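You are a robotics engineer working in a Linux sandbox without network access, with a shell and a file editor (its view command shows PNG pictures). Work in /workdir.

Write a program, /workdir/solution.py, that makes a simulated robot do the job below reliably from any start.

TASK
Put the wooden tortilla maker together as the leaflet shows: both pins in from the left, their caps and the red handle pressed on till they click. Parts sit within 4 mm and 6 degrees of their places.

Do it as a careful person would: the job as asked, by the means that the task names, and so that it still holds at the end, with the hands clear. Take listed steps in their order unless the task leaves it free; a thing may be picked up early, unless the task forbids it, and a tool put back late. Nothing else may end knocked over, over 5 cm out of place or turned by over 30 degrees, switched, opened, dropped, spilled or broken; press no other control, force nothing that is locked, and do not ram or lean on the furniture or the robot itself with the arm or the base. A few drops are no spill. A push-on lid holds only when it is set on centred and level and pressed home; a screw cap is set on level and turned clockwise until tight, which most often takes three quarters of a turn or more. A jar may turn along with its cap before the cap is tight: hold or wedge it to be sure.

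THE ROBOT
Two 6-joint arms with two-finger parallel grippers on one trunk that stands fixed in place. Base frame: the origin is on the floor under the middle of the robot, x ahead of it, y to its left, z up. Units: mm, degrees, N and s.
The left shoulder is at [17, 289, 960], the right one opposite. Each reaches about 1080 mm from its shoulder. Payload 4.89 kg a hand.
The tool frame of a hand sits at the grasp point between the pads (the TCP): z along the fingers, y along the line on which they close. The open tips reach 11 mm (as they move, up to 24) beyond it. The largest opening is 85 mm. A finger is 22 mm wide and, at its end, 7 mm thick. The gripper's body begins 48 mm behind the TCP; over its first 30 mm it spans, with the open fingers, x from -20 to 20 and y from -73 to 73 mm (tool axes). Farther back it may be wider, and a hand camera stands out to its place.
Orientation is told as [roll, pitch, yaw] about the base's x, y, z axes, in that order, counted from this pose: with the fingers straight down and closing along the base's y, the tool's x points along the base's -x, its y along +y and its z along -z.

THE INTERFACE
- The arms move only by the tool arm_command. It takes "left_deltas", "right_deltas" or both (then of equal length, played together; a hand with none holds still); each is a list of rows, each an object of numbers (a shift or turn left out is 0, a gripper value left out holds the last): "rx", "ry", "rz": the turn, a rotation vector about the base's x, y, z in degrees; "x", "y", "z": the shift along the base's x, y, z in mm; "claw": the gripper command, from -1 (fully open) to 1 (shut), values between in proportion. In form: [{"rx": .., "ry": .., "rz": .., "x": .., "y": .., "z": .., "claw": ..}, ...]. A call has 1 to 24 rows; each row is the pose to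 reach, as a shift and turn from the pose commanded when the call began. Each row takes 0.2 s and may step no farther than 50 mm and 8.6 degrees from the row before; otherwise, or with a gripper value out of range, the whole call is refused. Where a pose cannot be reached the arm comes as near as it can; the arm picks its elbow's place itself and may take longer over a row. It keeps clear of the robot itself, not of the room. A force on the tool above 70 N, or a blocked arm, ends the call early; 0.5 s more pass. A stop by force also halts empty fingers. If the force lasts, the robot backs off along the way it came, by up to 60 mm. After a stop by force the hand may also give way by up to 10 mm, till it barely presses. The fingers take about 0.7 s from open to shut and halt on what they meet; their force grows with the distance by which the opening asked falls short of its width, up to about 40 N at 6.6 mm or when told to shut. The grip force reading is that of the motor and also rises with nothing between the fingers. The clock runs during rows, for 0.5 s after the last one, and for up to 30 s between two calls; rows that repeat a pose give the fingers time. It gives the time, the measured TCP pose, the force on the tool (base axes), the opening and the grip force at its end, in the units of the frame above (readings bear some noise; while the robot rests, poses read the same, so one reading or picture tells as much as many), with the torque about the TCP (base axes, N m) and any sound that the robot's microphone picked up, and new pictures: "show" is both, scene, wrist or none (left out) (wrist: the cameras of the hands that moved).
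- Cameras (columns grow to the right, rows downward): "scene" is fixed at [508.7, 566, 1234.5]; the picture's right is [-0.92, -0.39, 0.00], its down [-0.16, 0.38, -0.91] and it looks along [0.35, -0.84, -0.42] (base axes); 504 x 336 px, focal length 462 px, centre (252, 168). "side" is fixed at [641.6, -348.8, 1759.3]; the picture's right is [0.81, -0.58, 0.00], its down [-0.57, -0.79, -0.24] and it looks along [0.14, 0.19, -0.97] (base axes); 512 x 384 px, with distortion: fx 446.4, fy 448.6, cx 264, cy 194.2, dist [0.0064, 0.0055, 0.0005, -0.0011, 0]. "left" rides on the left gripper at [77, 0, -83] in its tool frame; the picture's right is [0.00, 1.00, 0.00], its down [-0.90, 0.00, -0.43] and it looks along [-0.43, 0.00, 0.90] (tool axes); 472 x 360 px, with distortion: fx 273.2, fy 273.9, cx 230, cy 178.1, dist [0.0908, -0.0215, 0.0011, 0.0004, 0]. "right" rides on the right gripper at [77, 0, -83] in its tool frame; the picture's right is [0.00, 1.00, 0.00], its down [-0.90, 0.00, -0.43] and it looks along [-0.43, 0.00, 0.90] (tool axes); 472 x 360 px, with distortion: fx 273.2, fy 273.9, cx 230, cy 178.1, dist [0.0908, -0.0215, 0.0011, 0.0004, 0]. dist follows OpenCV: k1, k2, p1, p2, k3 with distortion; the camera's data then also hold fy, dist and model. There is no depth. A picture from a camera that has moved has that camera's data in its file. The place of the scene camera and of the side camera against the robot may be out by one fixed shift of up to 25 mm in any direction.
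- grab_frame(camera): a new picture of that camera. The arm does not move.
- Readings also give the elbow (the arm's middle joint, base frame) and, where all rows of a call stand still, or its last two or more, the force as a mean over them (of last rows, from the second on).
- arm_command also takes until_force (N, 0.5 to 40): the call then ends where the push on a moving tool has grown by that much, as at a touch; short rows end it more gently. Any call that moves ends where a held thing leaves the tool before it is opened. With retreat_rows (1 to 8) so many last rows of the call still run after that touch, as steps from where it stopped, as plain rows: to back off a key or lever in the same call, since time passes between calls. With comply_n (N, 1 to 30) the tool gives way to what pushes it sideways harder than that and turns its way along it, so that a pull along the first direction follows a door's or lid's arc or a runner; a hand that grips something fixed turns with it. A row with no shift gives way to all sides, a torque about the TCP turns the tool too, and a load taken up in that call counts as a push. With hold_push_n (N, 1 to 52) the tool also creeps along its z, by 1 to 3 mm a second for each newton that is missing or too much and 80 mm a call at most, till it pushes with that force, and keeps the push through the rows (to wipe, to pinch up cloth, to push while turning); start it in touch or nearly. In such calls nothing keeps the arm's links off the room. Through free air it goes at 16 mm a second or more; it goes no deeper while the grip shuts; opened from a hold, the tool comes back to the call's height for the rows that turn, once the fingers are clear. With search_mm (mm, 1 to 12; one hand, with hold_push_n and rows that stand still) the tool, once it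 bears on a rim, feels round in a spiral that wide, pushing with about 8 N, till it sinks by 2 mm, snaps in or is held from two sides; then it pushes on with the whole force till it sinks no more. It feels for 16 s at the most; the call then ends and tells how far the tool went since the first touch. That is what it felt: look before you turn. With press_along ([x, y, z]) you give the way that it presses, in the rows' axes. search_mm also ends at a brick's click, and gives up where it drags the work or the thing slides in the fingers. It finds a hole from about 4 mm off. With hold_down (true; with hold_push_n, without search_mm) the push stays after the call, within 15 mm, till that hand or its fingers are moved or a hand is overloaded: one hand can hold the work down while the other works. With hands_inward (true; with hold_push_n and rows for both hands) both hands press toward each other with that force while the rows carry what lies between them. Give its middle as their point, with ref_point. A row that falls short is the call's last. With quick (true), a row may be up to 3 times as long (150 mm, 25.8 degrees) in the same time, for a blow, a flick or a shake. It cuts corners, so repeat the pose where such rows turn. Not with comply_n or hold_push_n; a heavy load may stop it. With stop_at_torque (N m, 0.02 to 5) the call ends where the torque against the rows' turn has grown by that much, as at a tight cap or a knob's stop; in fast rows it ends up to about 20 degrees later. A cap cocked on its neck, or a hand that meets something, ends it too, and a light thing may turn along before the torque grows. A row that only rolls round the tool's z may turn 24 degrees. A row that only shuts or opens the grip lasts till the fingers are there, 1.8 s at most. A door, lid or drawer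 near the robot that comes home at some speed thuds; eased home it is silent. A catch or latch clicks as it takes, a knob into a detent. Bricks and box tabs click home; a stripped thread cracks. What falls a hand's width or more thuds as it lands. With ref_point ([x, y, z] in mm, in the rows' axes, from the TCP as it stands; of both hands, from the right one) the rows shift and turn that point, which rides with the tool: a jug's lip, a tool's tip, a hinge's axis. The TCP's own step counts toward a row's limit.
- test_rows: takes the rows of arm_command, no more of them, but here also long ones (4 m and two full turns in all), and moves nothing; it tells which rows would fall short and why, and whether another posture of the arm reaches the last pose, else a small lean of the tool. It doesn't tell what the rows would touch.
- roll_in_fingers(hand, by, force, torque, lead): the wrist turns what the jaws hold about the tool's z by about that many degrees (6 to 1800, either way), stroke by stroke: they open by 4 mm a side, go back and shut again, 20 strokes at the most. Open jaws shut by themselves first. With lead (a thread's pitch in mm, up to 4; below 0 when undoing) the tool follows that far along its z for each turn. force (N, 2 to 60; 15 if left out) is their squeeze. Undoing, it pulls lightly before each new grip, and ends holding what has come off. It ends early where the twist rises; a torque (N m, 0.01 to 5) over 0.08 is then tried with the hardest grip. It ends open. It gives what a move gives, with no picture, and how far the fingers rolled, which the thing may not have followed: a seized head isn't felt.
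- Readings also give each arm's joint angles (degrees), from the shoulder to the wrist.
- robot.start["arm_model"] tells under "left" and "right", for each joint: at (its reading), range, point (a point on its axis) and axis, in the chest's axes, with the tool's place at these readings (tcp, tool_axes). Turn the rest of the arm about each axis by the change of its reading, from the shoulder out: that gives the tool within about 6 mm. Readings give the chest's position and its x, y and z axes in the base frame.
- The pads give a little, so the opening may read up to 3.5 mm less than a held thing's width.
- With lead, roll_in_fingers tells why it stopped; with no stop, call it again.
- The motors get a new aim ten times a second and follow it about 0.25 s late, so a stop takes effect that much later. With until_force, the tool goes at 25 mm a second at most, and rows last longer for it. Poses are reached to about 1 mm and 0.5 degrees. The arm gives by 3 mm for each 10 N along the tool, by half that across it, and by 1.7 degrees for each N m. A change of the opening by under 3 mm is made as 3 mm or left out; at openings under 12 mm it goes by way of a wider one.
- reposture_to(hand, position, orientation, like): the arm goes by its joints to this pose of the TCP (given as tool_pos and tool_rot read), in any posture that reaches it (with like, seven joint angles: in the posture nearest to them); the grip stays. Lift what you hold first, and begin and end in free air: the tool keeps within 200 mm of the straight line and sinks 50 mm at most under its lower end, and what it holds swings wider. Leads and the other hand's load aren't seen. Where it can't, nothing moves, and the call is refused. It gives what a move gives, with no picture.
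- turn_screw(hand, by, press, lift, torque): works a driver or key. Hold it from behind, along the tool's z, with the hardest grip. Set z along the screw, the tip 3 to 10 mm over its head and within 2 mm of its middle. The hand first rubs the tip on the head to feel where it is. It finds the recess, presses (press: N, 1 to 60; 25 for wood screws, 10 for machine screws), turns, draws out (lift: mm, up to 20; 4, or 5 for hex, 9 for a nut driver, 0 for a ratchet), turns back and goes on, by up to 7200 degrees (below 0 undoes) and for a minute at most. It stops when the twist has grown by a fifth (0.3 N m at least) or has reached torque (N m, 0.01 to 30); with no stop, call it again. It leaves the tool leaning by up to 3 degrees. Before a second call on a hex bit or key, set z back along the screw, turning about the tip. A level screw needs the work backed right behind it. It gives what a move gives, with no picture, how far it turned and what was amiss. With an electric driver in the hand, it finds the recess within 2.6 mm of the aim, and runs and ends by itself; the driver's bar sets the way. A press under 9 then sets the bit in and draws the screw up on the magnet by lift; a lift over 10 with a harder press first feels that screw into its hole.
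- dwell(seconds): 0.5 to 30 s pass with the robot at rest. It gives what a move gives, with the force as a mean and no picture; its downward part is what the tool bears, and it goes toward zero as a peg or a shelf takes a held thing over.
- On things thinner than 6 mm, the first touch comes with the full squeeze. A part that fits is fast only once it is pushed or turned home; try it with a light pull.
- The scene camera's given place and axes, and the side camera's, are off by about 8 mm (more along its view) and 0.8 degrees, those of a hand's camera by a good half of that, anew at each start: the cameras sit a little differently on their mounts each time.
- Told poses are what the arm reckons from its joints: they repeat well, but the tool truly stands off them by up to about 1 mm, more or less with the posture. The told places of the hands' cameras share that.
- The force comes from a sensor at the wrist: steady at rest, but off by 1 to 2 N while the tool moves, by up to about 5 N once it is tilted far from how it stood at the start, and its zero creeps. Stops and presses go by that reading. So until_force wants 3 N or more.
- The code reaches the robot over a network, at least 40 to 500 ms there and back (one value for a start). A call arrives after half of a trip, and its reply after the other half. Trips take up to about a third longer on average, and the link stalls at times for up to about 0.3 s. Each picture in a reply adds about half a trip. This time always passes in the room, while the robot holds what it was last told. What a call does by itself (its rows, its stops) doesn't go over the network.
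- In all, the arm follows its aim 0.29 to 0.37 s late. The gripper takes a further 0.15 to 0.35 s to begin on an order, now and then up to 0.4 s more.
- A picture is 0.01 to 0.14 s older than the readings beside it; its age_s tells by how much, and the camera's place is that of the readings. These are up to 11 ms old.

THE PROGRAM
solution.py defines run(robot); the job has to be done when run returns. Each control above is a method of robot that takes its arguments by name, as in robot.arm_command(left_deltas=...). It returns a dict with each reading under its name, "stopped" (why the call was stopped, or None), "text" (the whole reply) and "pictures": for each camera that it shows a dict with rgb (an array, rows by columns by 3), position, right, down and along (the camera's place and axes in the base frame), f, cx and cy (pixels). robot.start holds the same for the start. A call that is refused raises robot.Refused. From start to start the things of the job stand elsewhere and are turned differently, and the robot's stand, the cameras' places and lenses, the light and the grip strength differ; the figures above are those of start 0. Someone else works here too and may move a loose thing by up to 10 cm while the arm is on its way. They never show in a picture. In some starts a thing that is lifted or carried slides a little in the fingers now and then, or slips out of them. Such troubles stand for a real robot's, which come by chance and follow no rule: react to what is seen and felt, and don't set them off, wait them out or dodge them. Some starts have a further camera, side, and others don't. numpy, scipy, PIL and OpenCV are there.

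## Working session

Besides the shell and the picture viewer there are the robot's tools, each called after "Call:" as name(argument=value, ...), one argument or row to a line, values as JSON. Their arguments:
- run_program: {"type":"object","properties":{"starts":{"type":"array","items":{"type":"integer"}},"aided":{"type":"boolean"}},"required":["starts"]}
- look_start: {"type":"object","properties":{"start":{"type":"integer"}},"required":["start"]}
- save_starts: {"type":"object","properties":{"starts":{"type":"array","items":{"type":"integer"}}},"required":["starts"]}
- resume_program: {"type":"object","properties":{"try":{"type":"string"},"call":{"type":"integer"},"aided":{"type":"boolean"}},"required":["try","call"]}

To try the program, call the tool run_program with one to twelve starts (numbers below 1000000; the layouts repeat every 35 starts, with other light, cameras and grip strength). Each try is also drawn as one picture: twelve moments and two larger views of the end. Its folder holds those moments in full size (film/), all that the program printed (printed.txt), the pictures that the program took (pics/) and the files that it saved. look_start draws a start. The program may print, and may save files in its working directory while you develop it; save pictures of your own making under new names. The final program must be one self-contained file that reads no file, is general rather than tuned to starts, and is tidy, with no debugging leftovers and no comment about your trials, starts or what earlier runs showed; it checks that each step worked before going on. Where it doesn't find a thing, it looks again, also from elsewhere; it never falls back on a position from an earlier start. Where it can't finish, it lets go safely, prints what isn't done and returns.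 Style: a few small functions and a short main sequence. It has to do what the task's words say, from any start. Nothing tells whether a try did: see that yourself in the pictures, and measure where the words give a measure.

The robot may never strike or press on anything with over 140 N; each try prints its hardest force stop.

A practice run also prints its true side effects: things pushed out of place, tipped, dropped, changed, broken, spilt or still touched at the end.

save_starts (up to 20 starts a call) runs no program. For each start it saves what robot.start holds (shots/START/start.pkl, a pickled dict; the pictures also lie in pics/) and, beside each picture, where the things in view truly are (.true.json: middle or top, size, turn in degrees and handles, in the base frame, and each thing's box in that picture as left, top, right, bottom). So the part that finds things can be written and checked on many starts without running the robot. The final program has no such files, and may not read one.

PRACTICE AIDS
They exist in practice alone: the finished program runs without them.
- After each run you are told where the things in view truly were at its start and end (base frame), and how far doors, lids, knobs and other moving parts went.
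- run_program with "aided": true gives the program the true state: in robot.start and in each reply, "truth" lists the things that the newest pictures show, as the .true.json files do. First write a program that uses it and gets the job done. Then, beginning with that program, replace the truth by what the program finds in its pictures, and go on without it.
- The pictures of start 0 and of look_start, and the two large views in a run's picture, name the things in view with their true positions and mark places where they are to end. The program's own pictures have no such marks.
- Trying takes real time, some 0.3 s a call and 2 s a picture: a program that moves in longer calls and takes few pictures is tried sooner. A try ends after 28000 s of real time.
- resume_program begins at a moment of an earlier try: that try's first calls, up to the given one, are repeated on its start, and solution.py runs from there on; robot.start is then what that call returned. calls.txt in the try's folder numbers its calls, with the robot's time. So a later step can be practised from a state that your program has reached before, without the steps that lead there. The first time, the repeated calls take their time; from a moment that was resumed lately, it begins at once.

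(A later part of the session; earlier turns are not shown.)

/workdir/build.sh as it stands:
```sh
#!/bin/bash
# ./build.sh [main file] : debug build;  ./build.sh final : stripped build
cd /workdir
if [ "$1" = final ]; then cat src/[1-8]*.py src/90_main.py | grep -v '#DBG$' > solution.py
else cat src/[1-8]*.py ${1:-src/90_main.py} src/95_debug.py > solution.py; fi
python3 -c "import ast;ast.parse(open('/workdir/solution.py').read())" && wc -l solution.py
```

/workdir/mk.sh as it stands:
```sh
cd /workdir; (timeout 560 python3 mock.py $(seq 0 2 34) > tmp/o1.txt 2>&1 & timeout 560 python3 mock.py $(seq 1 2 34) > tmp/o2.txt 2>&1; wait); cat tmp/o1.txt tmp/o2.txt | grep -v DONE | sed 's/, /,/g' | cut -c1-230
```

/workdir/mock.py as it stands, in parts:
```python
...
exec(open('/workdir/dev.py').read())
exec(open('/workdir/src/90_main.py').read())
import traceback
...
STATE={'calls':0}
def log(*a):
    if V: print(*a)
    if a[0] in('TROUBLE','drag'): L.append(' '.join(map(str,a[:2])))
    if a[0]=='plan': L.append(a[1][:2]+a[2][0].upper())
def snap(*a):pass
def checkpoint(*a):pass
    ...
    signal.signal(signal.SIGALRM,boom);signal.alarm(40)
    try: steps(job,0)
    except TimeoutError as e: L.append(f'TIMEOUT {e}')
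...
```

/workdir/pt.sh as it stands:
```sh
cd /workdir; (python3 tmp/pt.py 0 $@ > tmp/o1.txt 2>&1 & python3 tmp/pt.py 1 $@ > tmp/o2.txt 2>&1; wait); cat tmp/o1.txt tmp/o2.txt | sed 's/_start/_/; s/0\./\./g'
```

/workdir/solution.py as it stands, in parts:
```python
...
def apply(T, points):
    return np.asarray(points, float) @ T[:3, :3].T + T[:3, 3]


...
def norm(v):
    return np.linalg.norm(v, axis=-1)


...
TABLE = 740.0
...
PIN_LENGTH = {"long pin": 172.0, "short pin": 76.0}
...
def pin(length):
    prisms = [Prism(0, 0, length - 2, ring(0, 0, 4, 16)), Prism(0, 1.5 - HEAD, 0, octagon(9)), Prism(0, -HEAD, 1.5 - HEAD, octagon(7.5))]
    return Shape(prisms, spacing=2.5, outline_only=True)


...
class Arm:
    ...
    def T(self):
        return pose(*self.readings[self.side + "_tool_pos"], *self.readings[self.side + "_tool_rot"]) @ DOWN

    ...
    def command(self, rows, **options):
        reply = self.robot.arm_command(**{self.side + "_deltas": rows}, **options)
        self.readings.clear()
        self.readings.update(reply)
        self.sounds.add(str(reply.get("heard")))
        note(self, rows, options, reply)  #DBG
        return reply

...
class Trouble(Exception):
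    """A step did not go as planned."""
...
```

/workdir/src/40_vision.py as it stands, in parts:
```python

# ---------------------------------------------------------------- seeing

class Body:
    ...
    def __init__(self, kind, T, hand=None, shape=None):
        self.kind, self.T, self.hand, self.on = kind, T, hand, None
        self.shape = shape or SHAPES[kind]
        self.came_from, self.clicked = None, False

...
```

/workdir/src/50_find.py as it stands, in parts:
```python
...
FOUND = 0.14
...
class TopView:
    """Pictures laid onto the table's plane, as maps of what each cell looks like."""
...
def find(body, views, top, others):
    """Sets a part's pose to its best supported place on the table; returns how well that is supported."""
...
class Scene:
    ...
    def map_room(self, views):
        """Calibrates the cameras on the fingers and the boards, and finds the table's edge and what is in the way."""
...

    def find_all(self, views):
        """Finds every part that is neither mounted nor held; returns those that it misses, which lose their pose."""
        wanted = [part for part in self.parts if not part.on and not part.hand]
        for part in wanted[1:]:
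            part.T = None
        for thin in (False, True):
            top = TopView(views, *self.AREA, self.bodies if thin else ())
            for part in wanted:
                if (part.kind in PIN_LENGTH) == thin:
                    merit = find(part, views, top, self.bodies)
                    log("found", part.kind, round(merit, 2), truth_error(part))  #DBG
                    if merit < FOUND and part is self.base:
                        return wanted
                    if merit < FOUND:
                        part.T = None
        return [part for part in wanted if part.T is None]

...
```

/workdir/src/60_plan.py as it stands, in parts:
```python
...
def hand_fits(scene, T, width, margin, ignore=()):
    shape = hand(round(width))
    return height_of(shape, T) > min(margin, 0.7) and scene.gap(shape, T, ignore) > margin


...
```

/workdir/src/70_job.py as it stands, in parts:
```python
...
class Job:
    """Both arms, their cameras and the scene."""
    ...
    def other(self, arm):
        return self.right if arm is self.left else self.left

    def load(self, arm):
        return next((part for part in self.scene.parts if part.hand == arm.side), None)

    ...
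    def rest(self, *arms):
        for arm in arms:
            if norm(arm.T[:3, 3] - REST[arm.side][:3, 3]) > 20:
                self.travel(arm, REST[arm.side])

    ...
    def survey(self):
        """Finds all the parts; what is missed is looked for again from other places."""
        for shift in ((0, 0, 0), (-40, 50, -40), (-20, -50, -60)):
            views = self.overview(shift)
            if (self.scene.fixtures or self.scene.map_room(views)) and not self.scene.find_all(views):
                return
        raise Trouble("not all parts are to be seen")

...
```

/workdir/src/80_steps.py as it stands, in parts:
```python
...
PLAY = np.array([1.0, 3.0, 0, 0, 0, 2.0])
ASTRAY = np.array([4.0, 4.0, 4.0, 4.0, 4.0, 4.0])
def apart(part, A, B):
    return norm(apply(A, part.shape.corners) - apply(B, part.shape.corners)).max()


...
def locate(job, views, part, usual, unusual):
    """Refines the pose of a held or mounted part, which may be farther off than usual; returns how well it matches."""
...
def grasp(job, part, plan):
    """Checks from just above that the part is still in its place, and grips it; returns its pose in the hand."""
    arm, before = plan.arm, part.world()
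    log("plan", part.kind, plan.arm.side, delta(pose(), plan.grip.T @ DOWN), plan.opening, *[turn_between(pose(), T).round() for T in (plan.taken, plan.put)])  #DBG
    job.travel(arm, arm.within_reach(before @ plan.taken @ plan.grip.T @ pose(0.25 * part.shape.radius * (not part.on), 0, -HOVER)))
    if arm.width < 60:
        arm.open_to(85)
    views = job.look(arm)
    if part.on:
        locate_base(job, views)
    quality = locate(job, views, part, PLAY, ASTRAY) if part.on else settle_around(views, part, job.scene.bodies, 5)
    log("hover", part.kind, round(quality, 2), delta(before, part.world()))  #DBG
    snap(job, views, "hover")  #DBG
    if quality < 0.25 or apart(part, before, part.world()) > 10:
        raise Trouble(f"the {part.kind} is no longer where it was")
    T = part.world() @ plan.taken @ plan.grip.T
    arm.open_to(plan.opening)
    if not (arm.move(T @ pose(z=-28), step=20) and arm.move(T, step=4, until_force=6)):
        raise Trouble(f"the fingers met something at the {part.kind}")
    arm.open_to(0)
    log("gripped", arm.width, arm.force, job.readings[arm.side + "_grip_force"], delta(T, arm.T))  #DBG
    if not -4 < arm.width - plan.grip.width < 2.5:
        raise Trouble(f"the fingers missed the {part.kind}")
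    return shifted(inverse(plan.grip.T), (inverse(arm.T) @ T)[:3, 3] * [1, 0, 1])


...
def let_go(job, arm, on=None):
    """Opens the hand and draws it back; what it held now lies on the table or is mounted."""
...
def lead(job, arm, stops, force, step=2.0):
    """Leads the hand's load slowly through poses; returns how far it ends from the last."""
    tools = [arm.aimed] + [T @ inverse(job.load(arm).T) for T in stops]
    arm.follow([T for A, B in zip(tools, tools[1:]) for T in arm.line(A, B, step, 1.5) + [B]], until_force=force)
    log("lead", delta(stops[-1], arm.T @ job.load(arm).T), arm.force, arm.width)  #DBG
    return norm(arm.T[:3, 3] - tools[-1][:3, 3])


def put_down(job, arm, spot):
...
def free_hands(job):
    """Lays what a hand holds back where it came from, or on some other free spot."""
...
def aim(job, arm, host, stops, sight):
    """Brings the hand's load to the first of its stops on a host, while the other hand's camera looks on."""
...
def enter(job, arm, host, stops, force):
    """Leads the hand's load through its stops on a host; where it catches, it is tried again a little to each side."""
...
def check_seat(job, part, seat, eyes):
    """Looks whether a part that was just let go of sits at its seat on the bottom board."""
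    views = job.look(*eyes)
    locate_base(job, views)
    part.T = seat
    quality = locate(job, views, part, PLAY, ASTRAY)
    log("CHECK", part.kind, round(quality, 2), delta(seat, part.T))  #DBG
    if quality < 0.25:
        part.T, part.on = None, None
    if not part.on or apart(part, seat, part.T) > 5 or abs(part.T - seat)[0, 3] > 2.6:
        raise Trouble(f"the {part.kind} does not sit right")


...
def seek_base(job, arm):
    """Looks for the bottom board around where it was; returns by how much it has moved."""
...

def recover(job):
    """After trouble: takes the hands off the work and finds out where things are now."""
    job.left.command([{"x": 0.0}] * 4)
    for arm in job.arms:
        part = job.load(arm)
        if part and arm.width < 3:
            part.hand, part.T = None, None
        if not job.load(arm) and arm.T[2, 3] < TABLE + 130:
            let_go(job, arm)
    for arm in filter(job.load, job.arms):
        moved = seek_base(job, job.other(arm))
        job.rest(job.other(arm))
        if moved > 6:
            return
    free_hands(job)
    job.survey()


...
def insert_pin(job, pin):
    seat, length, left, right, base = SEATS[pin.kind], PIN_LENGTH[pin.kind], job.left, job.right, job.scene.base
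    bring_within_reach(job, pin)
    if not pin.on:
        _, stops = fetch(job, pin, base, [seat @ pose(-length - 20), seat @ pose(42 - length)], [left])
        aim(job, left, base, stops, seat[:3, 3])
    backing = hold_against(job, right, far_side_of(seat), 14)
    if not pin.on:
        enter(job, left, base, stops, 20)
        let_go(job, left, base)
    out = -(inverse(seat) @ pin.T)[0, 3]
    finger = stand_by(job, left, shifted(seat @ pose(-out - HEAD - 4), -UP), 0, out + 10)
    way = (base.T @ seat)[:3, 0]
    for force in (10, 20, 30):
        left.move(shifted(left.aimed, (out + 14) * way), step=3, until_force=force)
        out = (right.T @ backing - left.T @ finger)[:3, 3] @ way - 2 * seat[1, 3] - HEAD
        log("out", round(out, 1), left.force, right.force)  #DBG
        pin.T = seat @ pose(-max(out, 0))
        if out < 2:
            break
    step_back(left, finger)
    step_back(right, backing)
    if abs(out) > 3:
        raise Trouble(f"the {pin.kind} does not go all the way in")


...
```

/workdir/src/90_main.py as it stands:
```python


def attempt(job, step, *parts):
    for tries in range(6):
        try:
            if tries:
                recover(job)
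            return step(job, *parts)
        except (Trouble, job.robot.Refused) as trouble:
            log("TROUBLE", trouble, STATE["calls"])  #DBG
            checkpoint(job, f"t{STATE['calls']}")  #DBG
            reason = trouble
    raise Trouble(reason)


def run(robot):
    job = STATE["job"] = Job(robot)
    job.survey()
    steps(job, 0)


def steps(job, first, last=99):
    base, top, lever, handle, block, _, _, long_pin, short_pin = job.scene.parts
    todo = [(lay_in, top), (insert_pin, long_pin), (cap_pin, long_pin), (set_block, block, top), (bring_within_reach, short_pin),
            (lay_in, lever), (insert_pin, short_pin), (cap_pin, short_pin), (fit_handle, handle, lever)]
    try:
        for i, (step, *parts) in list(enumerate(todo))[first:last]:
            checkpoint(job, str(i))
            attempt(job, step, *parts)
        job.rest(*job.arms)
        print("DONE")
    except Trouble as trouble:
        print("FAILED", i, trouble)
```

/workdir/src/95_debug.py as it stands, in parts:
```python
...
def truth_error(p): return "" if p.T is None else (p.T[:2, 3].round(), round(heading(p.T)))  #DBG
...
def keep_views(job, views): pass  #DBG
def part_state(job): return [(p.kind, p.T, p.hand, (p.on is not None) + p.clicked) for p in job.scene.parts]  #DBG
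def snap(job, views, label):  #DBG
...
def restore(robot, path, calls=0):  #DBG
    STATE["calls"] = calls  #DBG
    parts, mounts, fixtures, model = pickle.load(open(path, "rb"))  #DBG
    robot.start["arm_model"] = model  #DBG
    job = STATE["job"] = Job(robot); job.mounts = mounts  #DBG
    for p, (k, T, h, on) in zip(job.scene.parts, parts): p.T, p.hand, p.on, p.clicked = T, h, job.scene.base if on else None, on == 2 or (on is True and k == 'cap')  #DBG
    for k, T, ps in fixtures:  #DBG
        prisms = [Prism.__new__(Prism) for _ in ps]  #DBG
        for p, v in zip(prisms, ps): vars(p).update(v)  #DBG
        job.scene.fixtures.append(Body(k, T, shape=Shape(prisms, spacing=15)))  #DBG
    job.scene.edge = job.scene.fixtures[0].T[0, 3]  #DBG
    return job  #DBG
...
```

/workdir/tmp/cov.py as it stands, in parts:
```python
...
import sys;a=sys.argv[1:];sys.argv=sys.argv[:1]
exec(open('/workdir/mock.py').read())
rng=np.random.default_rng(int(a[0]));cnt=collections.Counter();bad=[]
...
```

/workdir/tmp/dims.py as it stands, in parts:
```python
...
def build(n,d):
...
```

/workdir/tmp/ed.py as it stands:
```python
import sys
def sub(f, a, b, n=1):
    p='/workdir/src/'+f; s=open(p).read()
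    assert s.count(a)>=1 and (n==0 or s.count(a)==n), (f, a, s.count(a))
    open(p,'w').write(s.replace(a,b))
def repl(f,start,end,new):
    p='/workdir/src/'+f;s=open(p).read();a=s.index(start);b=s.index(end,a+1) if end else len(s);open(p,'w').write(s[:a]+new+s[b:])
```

```bash
cd /workdir && cat > tmp/e.py <<'E'
exec(open('/workdir/tmp/ed.py').read())
sub('80_steps.py','''arm.force, arm.width)  #DBG
    return norm(arm.T[:3, 3] - tools[-1][:3, 3])''','''arm.force, arm.width)  #DBG
    if "left the tool" in str(job.readings["stopped"]) or arm.width < 3:
        raise Trouble(f"the {job.load(arm).kind} has slipped out of the fingers")
    return norm(arm.T[:3, 3] - tools[-1][:3, 3])''')
sub('80_steps.py','''        aim(job, left, base, stops, seat[:3, 3])''','''        aim(job, left, base, stops, apply(seat, (40 - length / 2, 0, 0)))''')
sub('80_steps.py','''        enter(job, left, base, stops, 20)''','''        enter(job, left, base, stops, np.clip(0.55 * job.readings["left_grip_force"], 13, 20))''')
sub('80_steps.py','''    if abs(out) > 3:
        raise Trouble(f"the {pin.kind} does not go all the way in")''','''    pin.home = abs(out) < 3
    if not pin.home:
        raise Trouble(f"the {pin.kind} does not go all the way in")''')
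sub('80_steps.py','''    if not part.on or apart(part, seat, part.T) > 5 or abs(part.T - seat)[0, 3] > 2.6:
''','''    part.home = part.on and apart(part, seat, part.T) < 5 and abs(part.T - seat)[0, 3] < 2.6
    if not part.home:
''')
sub('80_steps.py','.clicked','.home',0)
sub('40_vision.py','self.clicked','self.home')
sub('95_debug.py','(p.on is not None) + p.clicked','(p.on is not None) + bool(p.home)')
sub('95_debug.py',"p.clicked = T, h, job.scene.base if on else None, on == 2 or (on is True and k == 'cap')","p.home = T, h, job.scene.base if on else None, on == 2")
repl('50_find.py','    def find_all','    def gap','''    def find_on_table(self, part, views, top):
        """Sets the pose of a part, or takes it away if the part is missed. What was left half mounted stays so unless it shows elsewhere."""
        was, part.on = (part.T, part.on), None
        merit = find(part, views, top, self.bodies)
        log("found", part.kind, round(merit, 2), truth_error(part))  #DBG
        if merit < (0.4 if was[1] else FOUND):
            part.T, part.on = was if was[1] or part is self.base else (None, None)
        return merit >= FOUND

    def find_all(self, views):
        """Looks for the bottom board and for every part that is not yet home; tells whether all are found."""
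        wanted = sorted((part for part in self.parts if not part.home), key=lambda part: bool(part.on))
        for part in wanted[1:]:
            part.T = part.T if part.on else None
        for thin in (False, True):
            top = TopView(views, *self.AREA, self.bodies if thin else ())
            for part in wanted:
                if (part.kind in PIN_LENGTH) == thin and not self.find_on_table(part, views, top) and part is self.base:
                    return False
        return all(part.T is not None for part in wanted)

''')
sub('70_job.py','''            if (self.scene.fixtures or self.scene.map_room(views)) and not self.scene.find_all(views):
                return
''','''            found = (self.scene.fixtures or self.scene.map_room(views)) and self.scene.find_all(views)
            snap(self, views, "survey")  #DBG
            if found:
                return
''')
open('/workdir/src/90_main.py','w').write('''

def attempt(job, step, *parts):
    """Does a step; after trouble it finds out how things stand and tries again."""
    for tries in range(8):
        try:
            if tries:
                recover(job)
            return step(job, *parts)
        except (Trouble, job.robot.Refused) as trouble:
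            log("TROUBLE", trouble, STATE["calls"])  #DBG
            checkpoint(job, f"t{STATE['calls']}")  #DBG
            reason = trouble
    raise Trouble(reason)


def stand_clear(job):
    """Lays down what the hands hold and takes them away from the work."""
    for action in (hands_off, free_hands, lambda job: job.rest(job.left), lambda job: job.rest(job.right)):
        try:
            action(job)
        except (Trouble, job.robot.Refused) as trouble:
            print(f"While standing clear, {trouble}.")


def leaflet(scene):
    _, top, lever, handle, block, _, _, long_pin, short_pin = scene.parts
    return [
        ("finding the parts", Job.survey),
        ("the top board", lay_in, top),
        ("the long pin", insert_pin, long_pin),
        ("the long pin's cap", cap_pin, long_pin),
        ("the block", set_block, block, top),
        ("bringing the fork within reach", bring_within_reach, short_pin),
        ("the lever", lay_in, lever),
        ("the short pin", insert_pin, short_pin),
        ("the short pin's cap", cap_pin, short_pin),
        ("the handle", fit_handle, handle, lever),
    ]


def run(robot):
    job = Job(robot)
    job = STATE["job"] = STATE["restore"](robot) if "restore" in STATE else job  #DBG
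    steps = leaflet(job.scene)
    steps = steps[STATE.get("first", 0):STATE.get("last", 99)]  #DBG
    try:
        while steps:
            checkpoint(job, str([s[0] for s in leaflet(job.scene)].index(steps[0][0])))  #DBG
            attempt(job, *steps[0][1:])
            steps.pop(0)
        print("The tortilla maker is put together.")
    except Trouble as trouble:
        print(f"Stopped because {trouble}. Not done: {', '.join(step[0] for step in steps)}.")
    stand_clear(job)
''')
repl('80_steps.py','def recover','# -------','''def hands_off(job):
    """Notes what has slipped out of the fingers, and draws empty hands back from the work."""
    job.left.command([{"x": 0.0}] * 4)
    for arm in job.arms:
        part = job.load(arm)
        if part and arm.width < 3:
            part.hand, part.T = None, None
        if not job.load(arm) and arm.T[2, 3] < TABLE + 130:
            let_go(job, arm)


def recover(job):
    """After trouble: takes the hands off the work and finds out where things are now."""
    hands_off(job)
    for arm in filter(job.load, job.arms):
        moved = seek_base(job, job.other(arm))
        job.rest(job.other(arm))
        if moved > 6:
            return
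    free_hands(job)
    job.survey()


''')
sub('80_steps.py','''    quality = locate(job, views, part, PLAY, ASTRAY) if part.on else''','''    quality = locate(job, views, part, PLAY, ASTRAY) if part.on else''')
E
python3 tmp/e.py
cat > res.sh <<'E'
#!/bin/bash
# res.sh run checkpoint calls first [last]   (steps: 0 survey 1 top 2 long pin 3 cap 4 block 5 drag 6 lever 7 short pin 8 cap 9 handle)
cd /workdir; ./build.sh
printf 'STATE.update(restore=lambda robot: restore(robot, "/workdir/runs/%s/cp_%s.pkl", %s), first=%s, last=%s)\n' $1 $2 $3 $4 ${5:-99} >> solution.py
E
python3 - <<'E'
s=open('/workdir/mock.py').read()
s=s.replace("try: steps(job,0)","try: STATE['restore']=lambda r:job;run(job.robot)")
open('/workdir/mock.py','w').write(s)
s=open('/workdir/mk.sh').read().replace("grep -v DONE","grep -v 'put together' | sed -E 's/ drag \\([^)]*\\)//g' | grep -vE '^[0-9]+ [0-9] [0-9]+s [0-9]+( [a-z][a-z][LR]| NOVIEW)*$'")
open('/workdir/mk.sh','w').write(s+"cat tmp/o1.txt tmp/o2.txt | grep -c 'put together'\n")
E
bash mk.sh; ./build.sh
```

```text
2 2 7s 623 toR loL caR blR boR leR shR shL caR haR REACH-13:hands_off/let_go/move REACH-16:hands_off/let_go/move REACH-19:hands_off/let_go/move
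28 2 6s 597 toR loL caR blR boR leR shR shL caR haR REACH-13:hands_off/let_go/move REACH-16:hands_off/let_go/move REACH-19:hands_off/let_go/move
3 2 7s 628 toR loL caR blR boR leR shR shL caR haR REACH-13:hands_off/let_go/move REACH-16:hands_off/let_go/move REACH-19:hands_off/let_go/move
17 2 6s 593 toR loL caR blR boR leR shR shL caR haR REACH-13:hands_off/let_go/move REACH-16:hands_off/let_go/move REACH-19:hands_off/let_go/move
33 2 6s 619 toR loL NOVIEW caR blR boR leR shR shL caR haR REACH-13:hands_off/let_go/move REACH-16:hands_off/let_go/move REACH-19:hands_off/let_go/move
35
1739 solution.py
```

```bash
cd /workdir && python3 - <<'E'
exec(open('/workdir/tmp/ed.py').read())
sub('80_steps.py','if not job.load(arm) and arm.T[2, 3] < TABLE + 130:','if not job.load(arm) and not hand_fits(job.scene, arm.T, arm.width, 15):')
E
./build.sh
```

```text
1739 solution.py
```

Call:
run_program(
  starts=[61,37,38,39,43,45,46,47,48,67],
  aided=true,
)

```text
start 61: the program ran to its end; ended at 926 s after 372 calls; force stops 0; side effects: none; picture: runs/026_start61/film.png
truly, at the start (base frame, mm): bottom board middle [939.0, -235.0, 788.0], turned 90.0 degrees; top board middle [919.0, 1.0, 757.0], turned 177.0 degrees; pressure block middle [756.0, 33.0, 751.0], turned 42.0 degrees; wooden lever middle [961.0, -363.0, 752.0], turned -93.0 degrees; long pin middle [712.0, -172.0, 747.0], turned 91.0 degrees; short pin middle [942.0, -486.0, 747.0], turned 102.0 degrees; pin cap middle [821.0, -437.0, 749.0], turned -177.0 degrees; pin cap middle [872.0, -494.0, 749.0], turned 179.0 degrees; lever handle middle [700.0, -438.0, 754.0], turned -155.0 degrees
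truly, at the end (base frame, mm): bottom board middle [854.0, -126.0, 788.0], turned -91.0 degrees; top board middle [836.0, -127.0, 782.0], turned -91.0 degrees; pressure block middle [833.0, -127.0, 795.0], turned -91.0 degrees; wooden lever middle [849.0, -127.0, 819.0], turned -91.0 degrees; long pin middle [754.0, -123.0, 777.0], turned 179.0 degrees; short pin middle [948.0, -127.0, 819.0], turned -1.0 degrees; pin cap middle [752.0, -213.0, 777.0], turned 179.0 degrees; pin cap middle [947.0, -169.0, 819.0], turned -3.0 degrees; lever handle middle [731.0, -125.0, 819.0], turned -90.0 degrees; brown carton right bottom flap middle [746.0, 405.0, 744.0], turned to -0.0 degrees (shut 90.0, open 0.0); brown carton back bottom flap middle [742.0, 443.0, 751.0], turned to 0.0 degrees (shut 90.0, open 0.0); brown carton right wall middle [832.0, 405.0, 744.0], turned to 2.0 degrees (shut 90.0, open 0.0); brown carton back wall middle [832.0, 443.0, 751.0], turned to 178.0 degrees (shut 90.0, open 0.0)
truly, parts that move: brown carton right bottom flap turns from 90 (shut) to 0 (open) degrees: -0 at the start, -0 to -0 on the way, -0 at the end; brown carton back bottom flap turns from 90 (shut) to 0 (open) degrees: 0 at the start, 0 to 0 on the way, 0 at the end; brown carton right wall turns from 90 (shut) to 0 (open) degrees: 2 at the start, 2 to 2 on the way, 2 at the end; brown carton back wall turns from 90 (shut) to 0 (open) degrees: 178 at the start, 178 to 178 on the way, 178 at the end; brown carton right top flap turns from 90 (shut) to 0 (open) degrees: -0 at the start, -0 to -0 on the way, -0 at the end; brown carton back top flap turns from 90 (shut) to 0 (open) degrees: 0 at the start, 0 to 0 on the way, 0 at the end
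[89] the right arm was stopped on its way 37
[220] the bottom board did not slide all the way 85
The tortilla maker is put together.

start 37: the program ran to its end; ended at 1531 s after 600 calls; force stops 0; side effects: none; picture: runs/026_start37/film.png
truly, at the start (base frame, mm): bottom board middle [931.0, -196.0, 788.0], turned -97.0 degrees; top board middle [984.0, -1.0, 757.0], turned 92.0 degrees; pressure block middle [807.0, -2.0, 751.0], turned 2.0 degrees; wooden lever middle [881.0, -345.0, 752.0], turned -97.0 degrees; long pin middle [751.0, -130.0, 747.0], turned 91.0 degrees; short pin middle [960.0, -450.0, 747.0], turned 128.0 degrees; pin cap middle [730.0, -355.0, 749.0], turned 144.0 degrees; pin cap middle [832.0, -420.0, 749.0], turned -162.0 degrees; lever handle middle [730.0, -461.0, 754.0], turned 158.0 degrees; red tape gun middle [866.0, 214.0, 769.0], turned 10.0 degrees; brown carton right bottom flap middle [746.0, 405.0, 744.0], turned to -0.0 degrees (shut 90.0, open 0.0); brown carton back bottom flap middle [742.0, 443.0, 751.0], turned to 0.0 degrees (shut 90.0, open 0.0); brown carton right wall middle [832.0, 405.0, 744.0], turned to 2.0 degrees (shut 90.0, open 0.0)
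truly, at the end (base frame, mm): bottom board middle [859.0, -133.0, 788.0], turned -99.0 degrees; top board middle [842.0, -131.0, 782.0], turned -99.0 degrees; pressure block middle [840.0, -131.0, 795.0], turned -99.0 degrees; wooden lever middle [854.0, -132.0, 819.0], turned 172.0 degrees; long pin middle [761.0, -117.0, 777.0], turned -9.0 degrees; short pin middle [961.0, -92.0, 817.0], turned -17.0 degrees; pin cap middle [746.0, -205.0, 777.0], turned -9.0 degrees; pin cap middle [832.0, -420.0, 749.0], turned -162.0 degrees; lever handle middle [730.0, -461.0, 754.0], turned 158.0 degrees; brown carton right bottom flap middle [746.0, 405.0, 744.0], turned to -0.0 degrees (shut 90.0, open 0.0); brown carton back bottom flap middle [742.0, 443.0, 751.0], turned to 0.0 degrees (shut 90.0, open 0.0); brown carton right wall middle [832.0, 405.0, 744.0], turned to 2.0 degrees (shut 90.0, open 0.0); brown carton back wall middle [832.0, 443.0, 751.0], turned to 178.0 degrees (shut 90.0, open 0.0)
truly, parts that move: brown carton right bottom flap turns from 90 (shut) to 0 (open) degrees: -0 at the start, -0 to -0 on the way, -0 at the end; brown carton back bottom flap turns from 90 (shut) to 0 (open) degrees: 0 at the start, 0 to 0 on the way, 0 at the end; brown carton right wall turns from 90 (shut) to 0 (open) degrees: 2 at the start, 2 to 2 on the way, 2 at the end; brown carton back wall turns from 90 (shut) to 0 (open) degrees: 178 at the start, 178 to 178 on the way, 178 at the end; brown carton right top flap turns from 90 (shut) to 0 (open) degrees: -0 at the start, -0 to -0 on the way, -0 at the end; brown carton back top flap turns from 90 (shut) to 0 (open) degrees: 0 at the start, 0 to 0 on the way, 0 at the end; brown carton front bottom flap turns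 from 90 (shut) to 0 (open) degrees: 0 at the start, 0 to 0 on the way, 0 at the end
[406] the right arm was stopped on its way 161
[645] the short pin does not go into its place 246
[833] the short pin does not go into its place 310
[966] the short pin has slipped out of the fingers 360
[1080] the fingers met something at the bottom board 409
[1182] the fingers met something at the bottom board 453
[1285] the fingers met something at the bottom board 497
[1411] not all parts are to be seen 553
[1522] the fingers met something at the bottom board 596
Stopped because the fingers met something at the bottom board. Not done: the short pin, the short pin's cap, the handle.

start 38: the program ran to its end; ended at 769 s after 303 calls; force stops 0; side effects: none; picture: runs/026_start38/film.png
truly, at the start (base frame, mm): bottom board middle [945.0, -213.0, 788.0], turned -101.0 degrees; top board middle [986.0, -5.0, 757.0], turned 89.0 degrees; pressure block middle [782.0, 6.0, 751.0], turned -102.0 degrees; wooden lever middle [891.0, -380.0, 752.0], turned -88.0 degrees; long pin middle [757.0, -189.0, 747.0], turned 103.0 degrees; short pin middle [1060.0, -391.0, 747.0], turned 51.0 degrees; pin cap middle [722.0, -338.0, 749.0], turned 162.0 degrees; pin cap middle [952.0, -484.0, 749.0], turned -179.0 degrees; lever handle middle [696.0, -427.0, 754.0], turned 159.0 degrees; red tape gun middle [866.0, 214.0, 769.0], turned 10.0 degrees
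truly, at the end (base frame, mm): bottom board middle [832.0, -138.0, 788.0], turned -91.0 degrees; top board middle [814.0, -137.0, 782.0], turned -91.0 degrees; pressure block middle [811.0, -137.0, 795.0], turned 89.0 degrees; wooden lever middle [827.0, -137.0, 819.0], turned -91.0 degrees; long pin middle [732.0, -134.0, 777.0], turned -1.0 degrees; short pin middle [926.0, -138.0, 819.0], turned -1.0 degrees; pin cap middle [730.0, -224.0, 777.0], turned 178.0 degrees; pin cap middle [925.0, -180.0, 819.0], turned -1.0 degrees; lever handle middle [709.0, -134.0, 819.0], turned -90.0 degrees; brown carton right bottom flap middle [746.0, 405.0, 744.0], turned to -0.0 degrees (shut 90.0, open 0.0); brown carton back bottom flap middle [742.0, 442.0, 751.0], turned to 0.0 degrees (shut 90.0, open 0.0); brown carton right wall middle [832.0, 404.0, 744.0], turned to 2.0 degrees (shut 90.0, open 0.0); brown carton back wall middle [832.0, 442.0, 751.0], turned to 178.0 degrees (shut 90.0, open 0.0)
truly, parts that move: brown carton right bottom flap turns from 90 (shut) to 0 (open) degrees: -0 at the start, -0 to -0 on the way, -0 at the end; brown carton back bottom flap turns from 90 (shut) to 0 (open) degrees: 0 at the start, 0 to 0 on the way, 0 at the end; brown carton right wall turns from 90 (shut) to 0 (open) degrees: 2 at the start, 2 to 2 on the way, 2 at the end; brown carton back wall turns from 90 (shut) to 0 (open) degrees: 178 at the start, 178 to 178 on the way, 178 at the end; brown carton right top flap turns from 90 (shut) to 0 (open) degrees: -0 at the start, -0 to -0 on the way, -0 at the end; brown carton back top flap turns from 90 (shut) to 0 (open) degrees: 0 at the start, 0 to 0 on the way, 0 at the end
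The tortilla maker is put together.

start 39: the program ran to its end; ended at 782 s after 316 calls; force stops 0; side effects: none; picture: runs/026_start39/film.png
truly, at the start (base frame, mm): bottom board middle [924.0, -231.0, 788.0], turned -98.0 degrees; top board middle [985.0, -3.0, 757.0], turned 165.0 degrees; pressure block middle [785.0, -42.0, 751.0], turned -162.0 degrees; wooden lever middle [949.0, -361.0, 752.0], turned -90.0 degrees; long pin middle [681.0, -106.0, 747.0], turned 90.0 degrees; short pin middle [942.0, -493.0, 747.0], turned 62.0 degrees; pin cap middle [728.0, -419.0, 749.0], turned -173.0 degrees; pin cap middle [793.0, -456.0, 749.0], turned 146.0 degrees; lever handle middle [872.0, -512.0, 754.0], turned 172.0 degrees
truly, at the end (base frame, mm): bottom board middle [833.0, -139.0, 788.0], turned -92.0 degrees; top board middle [815.0, -139.0, 782.0], turned -92.0 degrees; pressure block middle [813.0, -140.0, 795.0], turned 88.0 degrees; wooden lever middle [828.0, -140.0, 819.0], turned -92.0 degrees; long pin middle [733.0, -135.0, 777.0], turned -2.0 degrees; short pin middle [928.0, -142.0, 819.0], turned -3.0 degrees; pin cap middle [730.0, -225.0, 777.0], turned 178.0 degrees; pin cap middle [926.0, -184.0, 819.0], turned -4.0 degrees; lever handle middle [711.0, -135.0, 819.0], turned 77.0 degrees; brown carton right bottom flap middle [746.0, 405.0, 744.0], turned to -0.0 degrees (shut 90.0, open 0.0); brown carton back bottom flap middle [742.0, 443.0, 751.0], turned to 0.0 degrees (shut 90.0, open 0.0); brown carton right wall middle [832.0, 405.0, 744.0], turned to 2.0 degrees (shut 90.0, open 0.0); brown carton back wall middle [832.0, 443.0, 751.0], turned to 178.0 degrees (shut 90.0, open 0.0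)
truly, parts that move: brown carton right bottom flap turns from 90 (shut) to 0 (open) degrees: -0 at the start, -0 to -0 on the way, -0 at the end; brown carton back bottom flap turns from 90 (shut) to 0 (open) degrees: 0 at the start, 0 to 0 on the way, 0 at the end; brown carton right wall turns from 90 (shut) to 0 (open) degrees: 2 at the start, 2 to 2 on the way, 2 at the end; brown carton back wall turns from 90 (shut) to 0 (open) degrees: 178 at the start, 178 to 178 on the way, 178 at the end; brown carton right top flap turns from 90 (shut) to 0 (open) degrees: -0 at the start, -0 to -0 on the way, -0 at the end; brown carton back top flap turns from 90 (shut) to 0 (open) degrees: 0 at the start, 0 to 0 on the way, 0 at the end
[433] the short pin is no longer where it was 168
The tortilla maker is put together.

start 43: the program ran to its end; ended at 674 s after 289 calls; force stops 0; side effects: none; picture: runs/026_start43/film.png
truly, at the start (base frame, mm): bottom board middle [849.0, -210.0, 788.0], turned -103.0 degrees; top board middle [831.0, 13.0, 757.0], turned -98.0 degrees; pressure block middle [652.0, 63.0, 751.0], turned 82.0 degrees; wooden lever middle [875.0, -362.0, 752.0], turned -101.0 degrees; long pin middle [657.0, -139.0, 747.0], turned 77.0 degrees; short pin middle [906.0, -488.0, 747.0], turned 101.0 degrees; pin cap middle [677.0, -344.0, 749.0], turned -175.0 degrees; pin cap middle [745.0, -470.0, 749.0], turned 180.0 degrees; lever handle middle [700.0, -411.0, 754.0], turned -149.0 degrees; red tape gun middle [816.0, 214.0, 769.0], turned 10.0 degrees
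truly, at the end (base frame, mm): bottom board middle [819.0, -178.0, 788.0], turned -91.0 degrees; top board middle [801.0, -178.0, 782.0], turned -91.0 degrees; pressure block middle [798.0, -178.0, 795.0], turned -91.0 degrees; wooden lever middle [814.0, -178.0, 819.0], turned -91.0 degrees; long pin middle [719.0, -175.0, 777.0], turned -1.0 degrees; short pin middle [913.0, -178.0, 819.0], turned -1.0 degrees; pin cap middle [717.0, -265.0, 777.0], turned -1.0 degrees; pin cap middle [913.0, -220.0, 819.0], turned 180.0 degrees; lever handle middle [696.0, -176.0, 819.0], turned -90.0 degrees; brown carton right bottom flap middle [696.0, 405.0, 744.0], turned to -0.0 degrees (shut 90.0, open 0.0); brown carton back bottom flap middle [692.0, 443.0, 751.0], turned to 0.0 degrees (shut 90.0, open 0.0); brown carton right wall middle [782.0, 405.0, 744.0], turned to 2.0 degrees (shut 90.0, open 0.0); brown carton back wall middle [782.0, 443.0, 751.0], turned to 178.0 degrees (shut 90.0, open 0.0); red tape gun middle [816.0, 214.0, 769.0], turned 10.0 degrees
truly, parts that move: brown carton right bottom flap turns from 90 (shut) to 0 (open) degrees: -0 at the start, -0 to -0 on the way, -0 at the end; brown carton back bottom flap turns from 90 (shut) to 0 (open) degrees: 0 at the start, 0 to 0 on the way, 0 at the end; brown carton right wall turns from 90 (shut) to 0 (open) degrees: 2 at the start, 2 to 2 on the way, 2 at the end; brown carton back wall turns from 90 (shut) to 0 (open) degrees: 178 at the start, 178 to 178 on the way, 178 at the end; brown carton right top flap turns from 90 (shut) to 0 (open) degrees: -0 at the start, -0 to -0 on the way, -0 at the end; brown carton back top flap turns from 90 (shut) to 0 (open) degrees: 0 at the start, 0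 to 0 on the way, 0 at the end
The tortilla maker is put together.

start 45: the program ran to its end; ended at 893 s after 314 calls; force stops 0; side effects: none; picture: runs/026_start45/film.png
truly, at the start (base frame, mm): bottom board middle [913.0, -291.0, 788.0], turned -88.0 degrees; top board middle [972.0, -57.0, 757.0], turned -24.0 degrees; pressure block middle [735.0, -17.0, 751.0], turned -173.0 degrees; wooden lever middle [938.0, -415.0, 752.0], turned -88.0 degrees; long pin middle [682.0, -301.0, 747.0], turned 92.0 degrees; short pin middle [988.0, -540.0, 747.0], turned 66.0 degrees; pin cap middle [738.0, -439.0, 749.0], turned 160.0 degrees; pin cap middle [881.0, -492.0, 749.0], turned -168.0 degrees; lever handle middle [760.0, -526.0, 754.0], turned -160.0 degrees
truly, at the end (base frame, mm): bottom board middle [828.0, -141.0, 788.0], turned -89.0 degrees; top board middle [810.0, -141.0, 782.0], turned -89.0 degrees; pressure block middle [808.0, -141.0, 795.0], turned 91.0 degrees; wooden lever middle [823.0, -141.0, 819.0], turned -89.0 degrees; long pin middle [728.0, -142.0, 777.0], turned -179.0 degrees; short pin middle [923.0, -137.0, 819.0], turned 1.0 degrees; pin cap middle [730.0, -232.0, 777.0], turned -179.0 degrees; pin cap middle [923.0, -179.0, 819.0], turned -179.0 degrees; lever handle middle [706.0, -142.0, 819.0], turned -39.0 degrees; brown carton back bottom flap middle [742.0, 393.0, 751.0], turned to 0.0 degrees (shut 90.0, open 0.0); brown carton right bottom flap middle [746.0, 355.0, 744.0], turned to -0.0 degrees (shut 90.0, open 0.0); brown carton back wall middle [832.0, 393.0, 751.0], turned to 178.0 degrees (shut 90.0, open 0.0); brown carton right wall middle [832.0, 355.0, 744.0], turned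 to 2.0 degrees (shut 90.0, open 0.0); brown carton front bottom flap middle [742.0, 547.0, 742.0], turned to 0.0 degrees (shut 90.0, open 0.0); brown carton left bottom flap middle [746.0, 585.0, 748.0], turned to 0.0 degrees (shut 90.0, open 0.0)
truly, parts that move: brown carton back bottom flap turns from 90 (shut) to 0 (open) degrees: 0 at the start, 0 to 0 on the way, 0 at the end; brown carton right bottom flap turns from 90 (shut) to 0 (open) degrees: -0 at the start, -0 to -0 on the way, -0 at the end; brown carton back wall turns from 90 (shut) to 0 (open) degrees: 178 at the start, 178 to 178 on the way, 178 at the end; brown carton right wall turns from 90 (shut) to 0 (open) degrees: 2 at the start, 2 to 2 on the way, 2 at the end; brown carton front bottom flap turns from 90 (shut) to 0 (open) degrees: 0 at the start, 0 to 0 on the way, 0 at the end; brown carton left bottom flap turns from 90 (shut) to 0 (open) degrees: 0 at the start, 0 to 0 on the way, 0 at the end; brown carton right top flap turns from 90 (shut) to 0 (open) degrees: -0 at the start, -0 to -0 on the way, -0 at the end; brown carton back top flap turns from 90 (shut) to 0 (open) degrees: 0 at the start, 0 to 0 on the way, 0 at the end
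[327] the block is no longer where it was 116
The tortilla maker is put together.

start 46: the program ran to its end; ended at 725 s after 315 calls; force stops 0; side effects: none; picture: runs/026_start46/film.png
truly, at the start (base frame, mm): bottom board middle [842.0, -268.0, 788.0], turned -100.0 degrees; top board middle [892.0, -63.0, 757.0], turned -83.0 degrees; pressure block middle [751.0, -81.0, 751.0], turned -85.0 degrees; wooden lever middle [849.0, -416.0, 752.0], turned -97.0 degrees; long pin middle [668.0, -239.0, 747.0], turned 79.0 degrees; short pin middle [874.0, -538.0, 747.0], turned 104.0 degrees; pin cap middle [688.0, -395.0, 749.0], turned 161.0 degrees; pin cap middle [791.0, -538.0, 749.0], turned 163.0 degrees; lever handle middle [662.0, -467.0, 754.0], turned -153.0 degrees
truly, at the end (base frame, mm): bottom board middle [782.0, -222.0, 788.0], turned -92.0 degrees; top board middle [764.0, -222.0, 782.0], turned -92.0 degrees; pressure block middle [762.0, -222.0, 795.0], turned -92.0 degrees; wooden lever middle [777.0, -223.0, 819.0], turned -92.0 degrees; long pin middle [682.0, -218.0, 777.0], turned -2.0 degrees; short pin middle [877.0, -224.0, 819.0], turned -2.0 degrees; pin cap middle [679.0, -308.0, 777.0], turned -2.0 degrees; pin cap middle [875.0, -266.0, 819.0], turned 178.0 degrees; lever handle middle [660.0, -218.0, 819.0], turned -91.0 degrees; brown carton back bottom flap middle [692.0, 393.0, 751.0], turned to 0.0 degrees (shut 90.0, open 0.0); brown carton right bottom flap middle [696.0, 355.0, 744.0], turned to -0.0 degrees (shut 90.0, open 0.0); brown carton back wall middle [782.0, 393.0, 751.0], turned to 178.0 degrees (shut 90.0, open 0.0); brown carton right wall middle [782.0, 355.0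, 744.0], turned to 2.0 degrees (shut 90.0, open 0.0); red tape gun middle [816.0, 164.0, 769.0], turned 10.0 degrees; brown carton right top flap middle [868.0, 355.0, 744.0], turned to -0.0 degrees (shut 90.0, open 0.0)
truly, parts that move: brown carton back bottom flap turns from 90 (shut) to 0 (open) degrees: 0 at the start, 0 to 0 on the way, 0 at the end; brown carton right bottom flap turns from 90 (shut) to 0 (open) degrees: -0 at the start, -0 to -0 on the way, -0 at the end; brown carton back wall turns from 90 (shut) to 0 (open) degrees: 178 at the start, 178 to 178 on the way, 178 at the end; brown carton right wall turns from 90 (shut) to 0 (open) degrees: 2 at the start, 2 to 2 on the way, 2 at the end; brown carton right top flap turns from 90 (shut) to 0 (open) degrees: -0 at the start, -0 to -0 on the way, -0 at the end; brown carton front bottom flap turns from 90 (shut) to 0 (open) degrees: 0 at the start, 0 to 0 on the way, 0 at the end; brown carton left bottom flap turns from 90 (shut) to 0 (open) degrees: 0 at the start, 0 to 0 on the way, 0 at the end; brown carton back top flap turns from 90 (shut) to 0 (open) degrees: 0 at the start, 0 to 0 on the way, 0 at the end
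[67] the right arm was stopped on its way 26
The tortilla maker is put together.

start 47: the program ran to its end; ended at 689 s after 292 calls; force stops 0; side effects: none; picture: runs/026_start47/film.png
truly, at the start (base frame, mm): bottom board middle [913.0, -228.0, 788.0], turned -81.0 degrees; top board middle [989.0, -11.0, 757.0], turned -86.0 degrees; pressure block middle [738.0, 29.0, 751.0], turned -126.0 degrees; wooden lever middle [907.0, -368.0, 752.0], turned -91.0 degrees; long pin middle [745.0, -189.0, 747.0], turned 92.0 degrees; short pin middle [962.0, -488.0, 747.0], turned 67.0 degrees; pin cap middle [798.0, -409.0, 749.0], turned 154.0 degrees; pin cap middle [854.0, -410.0, 749.0], turned -159.0 degrees; lever handle middle [725.0, -407.0, 754.0], turned -147.0 degrees
truly, at the end (base frame, mm): bottom board middle [831.0, -143.0, 788.0], turned -91.0 degrees; top board middle [812.0, -143.0, 782.0], turned -91.0 degrees; pressure block middle [810.0, -143.0, 795.0], turned 89.0 degrees; wooden lever middle [825.0, -143.0, 819.0], turned -91.0 degrees; long pin middle [730.0, -140.0, 777.0], turned 179.0 degrees; short pin middle [925.0, -144.0, 819.0], turned -1.0 degrees; pin cap middle [924.0, -186.0, 819.0], turned 179.0 degrees; pin cap middle [728.0, -230.0, 777.0], turned 179.0 degrees; lever handle middle [708.0, -141.0, 819.0], turned -87.0 degrees; brown carton right bottom flap middle [746.0, 405.0, 744.0], turned to -0.0 degrees (shut 90.0, open 0.0); brown carton back bottom flap middle [742.0, 443.0, 751.0], turned to 0.0 degrees (shut 90.0, open 0.0); brown carton right wall middle [832.0, 405.0, 744.0], turned to 2.0 degrees (shut 90.0, open 0.0); brown carton back wall middle [832.0, 443.0, 751.0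], turned to 178.0 degrees (shut 90.0, open 0.0)
truly, parts that move: brown carton right bottom flap turns from 90 (shut) to 0 (open) degrees: -0 at the start, -0 to -0 on the way, -0 at the end; brown carton back bottom flap turns from 90 (shut) to 0 (open) degrees: 0 at the start, 0 to 0 on the way, 0 at the end; brown carton right wall turns from 90 (shut) to 0 (open) degrees: 2 at the start, 2 to 2 on the way, 2 at the end; brown carton back wall turns from 90 (shut) to 0 (open) degrees: 178 at the start, 178 to 178 on the way, 178 at the end; brown carton right top flap turns from 90 (shut) to 0 (open) degrees: -0 at the start, -0 to -0 on the way, -0 at the end; brown carton back top flap turns from 90 (shut) to 0 (open) degrees: 0 at the start, 0 to 0 on the way, 0 at the end
The tortilla maker is put together.

start 48: the program ran to its end; ended at 901 s after 331 calls; force stops 0; side effects: none; picture: runs/026_start48/film.png
truly, at the start (base frame, mm): bottom board middle [890.0, -240.0, 788.0], turned -90.0 degrees; top board middle [903.0, -16.0, 757.0], turned 173.0 degrees; pressure block middle [749.0, 24.0, 751.0], turned -94.0 degrees; wooden lever middle [822.0, -369.0, 752.0], turned -83.0 degrees; long pin middle [709.0, -155.0, 747.0], turned 76.0 degrees; short pin middle [928.0, -467.0, 747.0], turned 109.0 degrees; pin cap middle [682.0, -409.0, 749.0], turned 155.0 degrees; pin cap middle [742.0, -437.0, 749.0], turned 173.0 degrees; lever handle middle [744.0, -504.0, 754.0], turned 156.0 degrees; red tape gun middle [816.0, 214.0, 769.0], turned 10.0 degrees
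truly, at the end (base frame, mm): bottom board middle [801.0, -202.0, 788.0], turned -89.0 degrees; top board middle [783.0, -203.0, 782.0], turned -89.0 degrees; pressure block middle [780.0, -203.0, 795.0], turned 91.0 degrees; wooden lever middle [795.0, -203.0, 819.0], turned -89.0 degrees; long pin middle [700.0, -203.0, 777.0], turned 1.0 degrees; short pin middle [895.0, -200.0, 819.0], turned 1.0 degrees; pin cap middle [896.0, -242.0, 819.0], turned -179.0 degrees; pin cap middle [702.0, -293.0, 777.0], turned 1.0 degrees; lever handle middle [678.0, -204.0, 819.0], turned -85.0 degrees; brown carton right bottom flap middle [696.0, 405.0, 744.0], turned to -0.0 degrees (shut 90.0, open 0.0); brown carton back bottom flap middle [692.0, 442.0, 751.0], turned to 0.0 degrees (shut 90.0, open 0.0); brown carton right wall middle [782.0, 404.0, 744.0], turned to 2.0 degrees (shut 90.0, open 0.0); brown carton back wall middle [782.0, 442.0, 751.0], turned to 178.0 degrees (shut 90.0, open 0.0); red tape gun middle [816.0, 214.0, 769.0], turned 10.0 degrees
truly, parts that move: brown carton right bottom flap turns from 90 (shut) to 0 (open) degrees: -0 at the start, -0 to -0 on the way, -0 at the end; brown carton back bottom flap turns from 90 (shut) to 0 (open) degrees: 0 at the start, 0 to 0 on the way, 0 at the end; brown carton right wall turns from 90 (shut) to 0 (open) degrees: 2 at the start, 2 to 2 on the way, 2 at the end; brown carton back wall turns from 90 (shut) to 0 (open) degrees: 178 at the start, 178 to 178 on the way, 178 at the end; brown carton right top flap turns from 90 (shut) to 0 (open) degrees: -0 at the start, -0 to -0 on the way, -0 at the end; brown carton back top flap turns from 90 (shut) to 0 (open) degrees: 0 at the start, 0 to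 0 on the way, 0 at the end
[492] the short pin is no longer where it was 177
[554] the short pin is no longer where it was 199
The tortilla maker is put together.

start 67: the program ran to its end; ended at 535 s after 196 calls; force stops 0; side effects: tortilla hinge pin is still touched; picture: runs/026_start67/film.png
truly, at the start (base frame, mm): bottom board middle [911.0, -266.0, 788.0], turned 71.0 degrees; top board middle [973.0, -38.0, 757.0], turned 77.0 degrees; pressure block middle [783.0, -25.0, 751.0], turned 180.0 degrees; wooden lever middle [968.0, -419.0, 752.0], turned -89.0 degrees; long pin middle [715.0, -160.0, 747.0], turned 87.0 degrees; short pin middle [1037.0, -520.0, 747.0], turned 115.0 degrees; pin cap middle [689.0, -294.0, 749.0], turned 134.0 degrees; pin cap middle [962.0, -513.0, 749.0], turned -170.0 degrees; lever handle middle [744.0, -456.0, 754.0], turned -150.0 degrees; red tape gun middle [866.0, 164.0, 769.0], turned 10.0 degrees
truly, at the end (base frame, mm): bottom board middle [912.0, -245.0, 788.0], turned -87.0 degrees; top board middle [894.0, -247.0, 782.0], turned -87.0 degrees; pressure block middle [783.0, -25.0, 751.0], turned 180.0 degrees; wooden lever middle [968.0, -419.0, 752.0], turned -89.0 degrees; long pin middle [515.0, 330.0, 1031.0], turned -135.0 degrees; short pin middle [1037.0, -520.0, 747.0], turned 115.0 degrees; pin cap middle [689.0, -294.0, 749.0], turned 134.0 degrees; pin cap middle [962.0, -513.0, 749.0], turned -170.0 degrees; lever handle middle [744.0, -456.0, 754.0], turned -150.0 degrees; brown carton back bottom flap middle [742.0, 393.0, 751.0], turned to 0.0 degrees (shut 90.0, open 0.0); brown carton right bottom flap middle [746.0, 355.0, 744.0], turned to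 -0.0 degrees (shut 90.0, open 0.0); brown carton back wall middle [832.0, 393.0, 751.0], turned to 178.0 degrees (shut 90.0, open 0.0); brown carton right wall middle [832.0, 355.0, 744.0], turned to 2.0 degrees (shut 90.0, open 0.0); brown carton front bottom flap middle [742.0, 547.0, 742.0], turned to 0.0 degrees (shut 90.0, open 0.0); brown carton left bottom flap middle [746.0, 585.0, 748.0], turned to 0.0 degrees (shut 90.0, open 0.0)
truly, parts that move: brown carton back bottom flap turns from 90 (shut) to 0 (open) degrees: 0 at the start, 0 to 0 on the way, 0 at the end; brown carton right bottom flap turns from 90 (shut) to 0 (open) degrees: -0 at the start, -0 to -0 on the way, -0 at the end; brown carton back wall turns from 90 (shut) to 0 (open) degrees: 178 at the start, 178 to 178 on the way, 178 at the end; brown carton right wall turns from 90 (shut) to 0 (open) degrees: 2 at the start, 2 to 2 on the way, 2 at the end; brown carton front bottom flap turns from 90 (shut) to 0 (open) degrees: 0 at the start, 0 to 0 on the way, 0 at the end; brown carton left bottom flap turns from 90 (shut) to 0 (open) degrees: 0 at the start, 0 to 0 on the way, 0 at the end; brown carton right top flap turns from 90 (shut) to 0 (open) degrees: -0 at the start, -0 to -0 on the way, -0 at the end
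[176] the long pin has slipped in the fingers 57
[271] the long pin has slipped in the fingers 95
[364] the long pin has slipped in the fingers 132
[458] the long pin has slipped in the fingers 169
[474] there is no room to lay the long pin down 175
[490] there is no room to lay the long pin down 181
[507] there is no room to lay the long pin down 187
[524] there is no room to lay the long pin down 193
Stopped because there is no room to lay the long pin down. Not done: the long pin, the long pin's cap, the block, bringing the fork within reach, the lever, the short pin, the short pin's cap, the handle.
While standing clear, there is no room to lay the long pin down.
```

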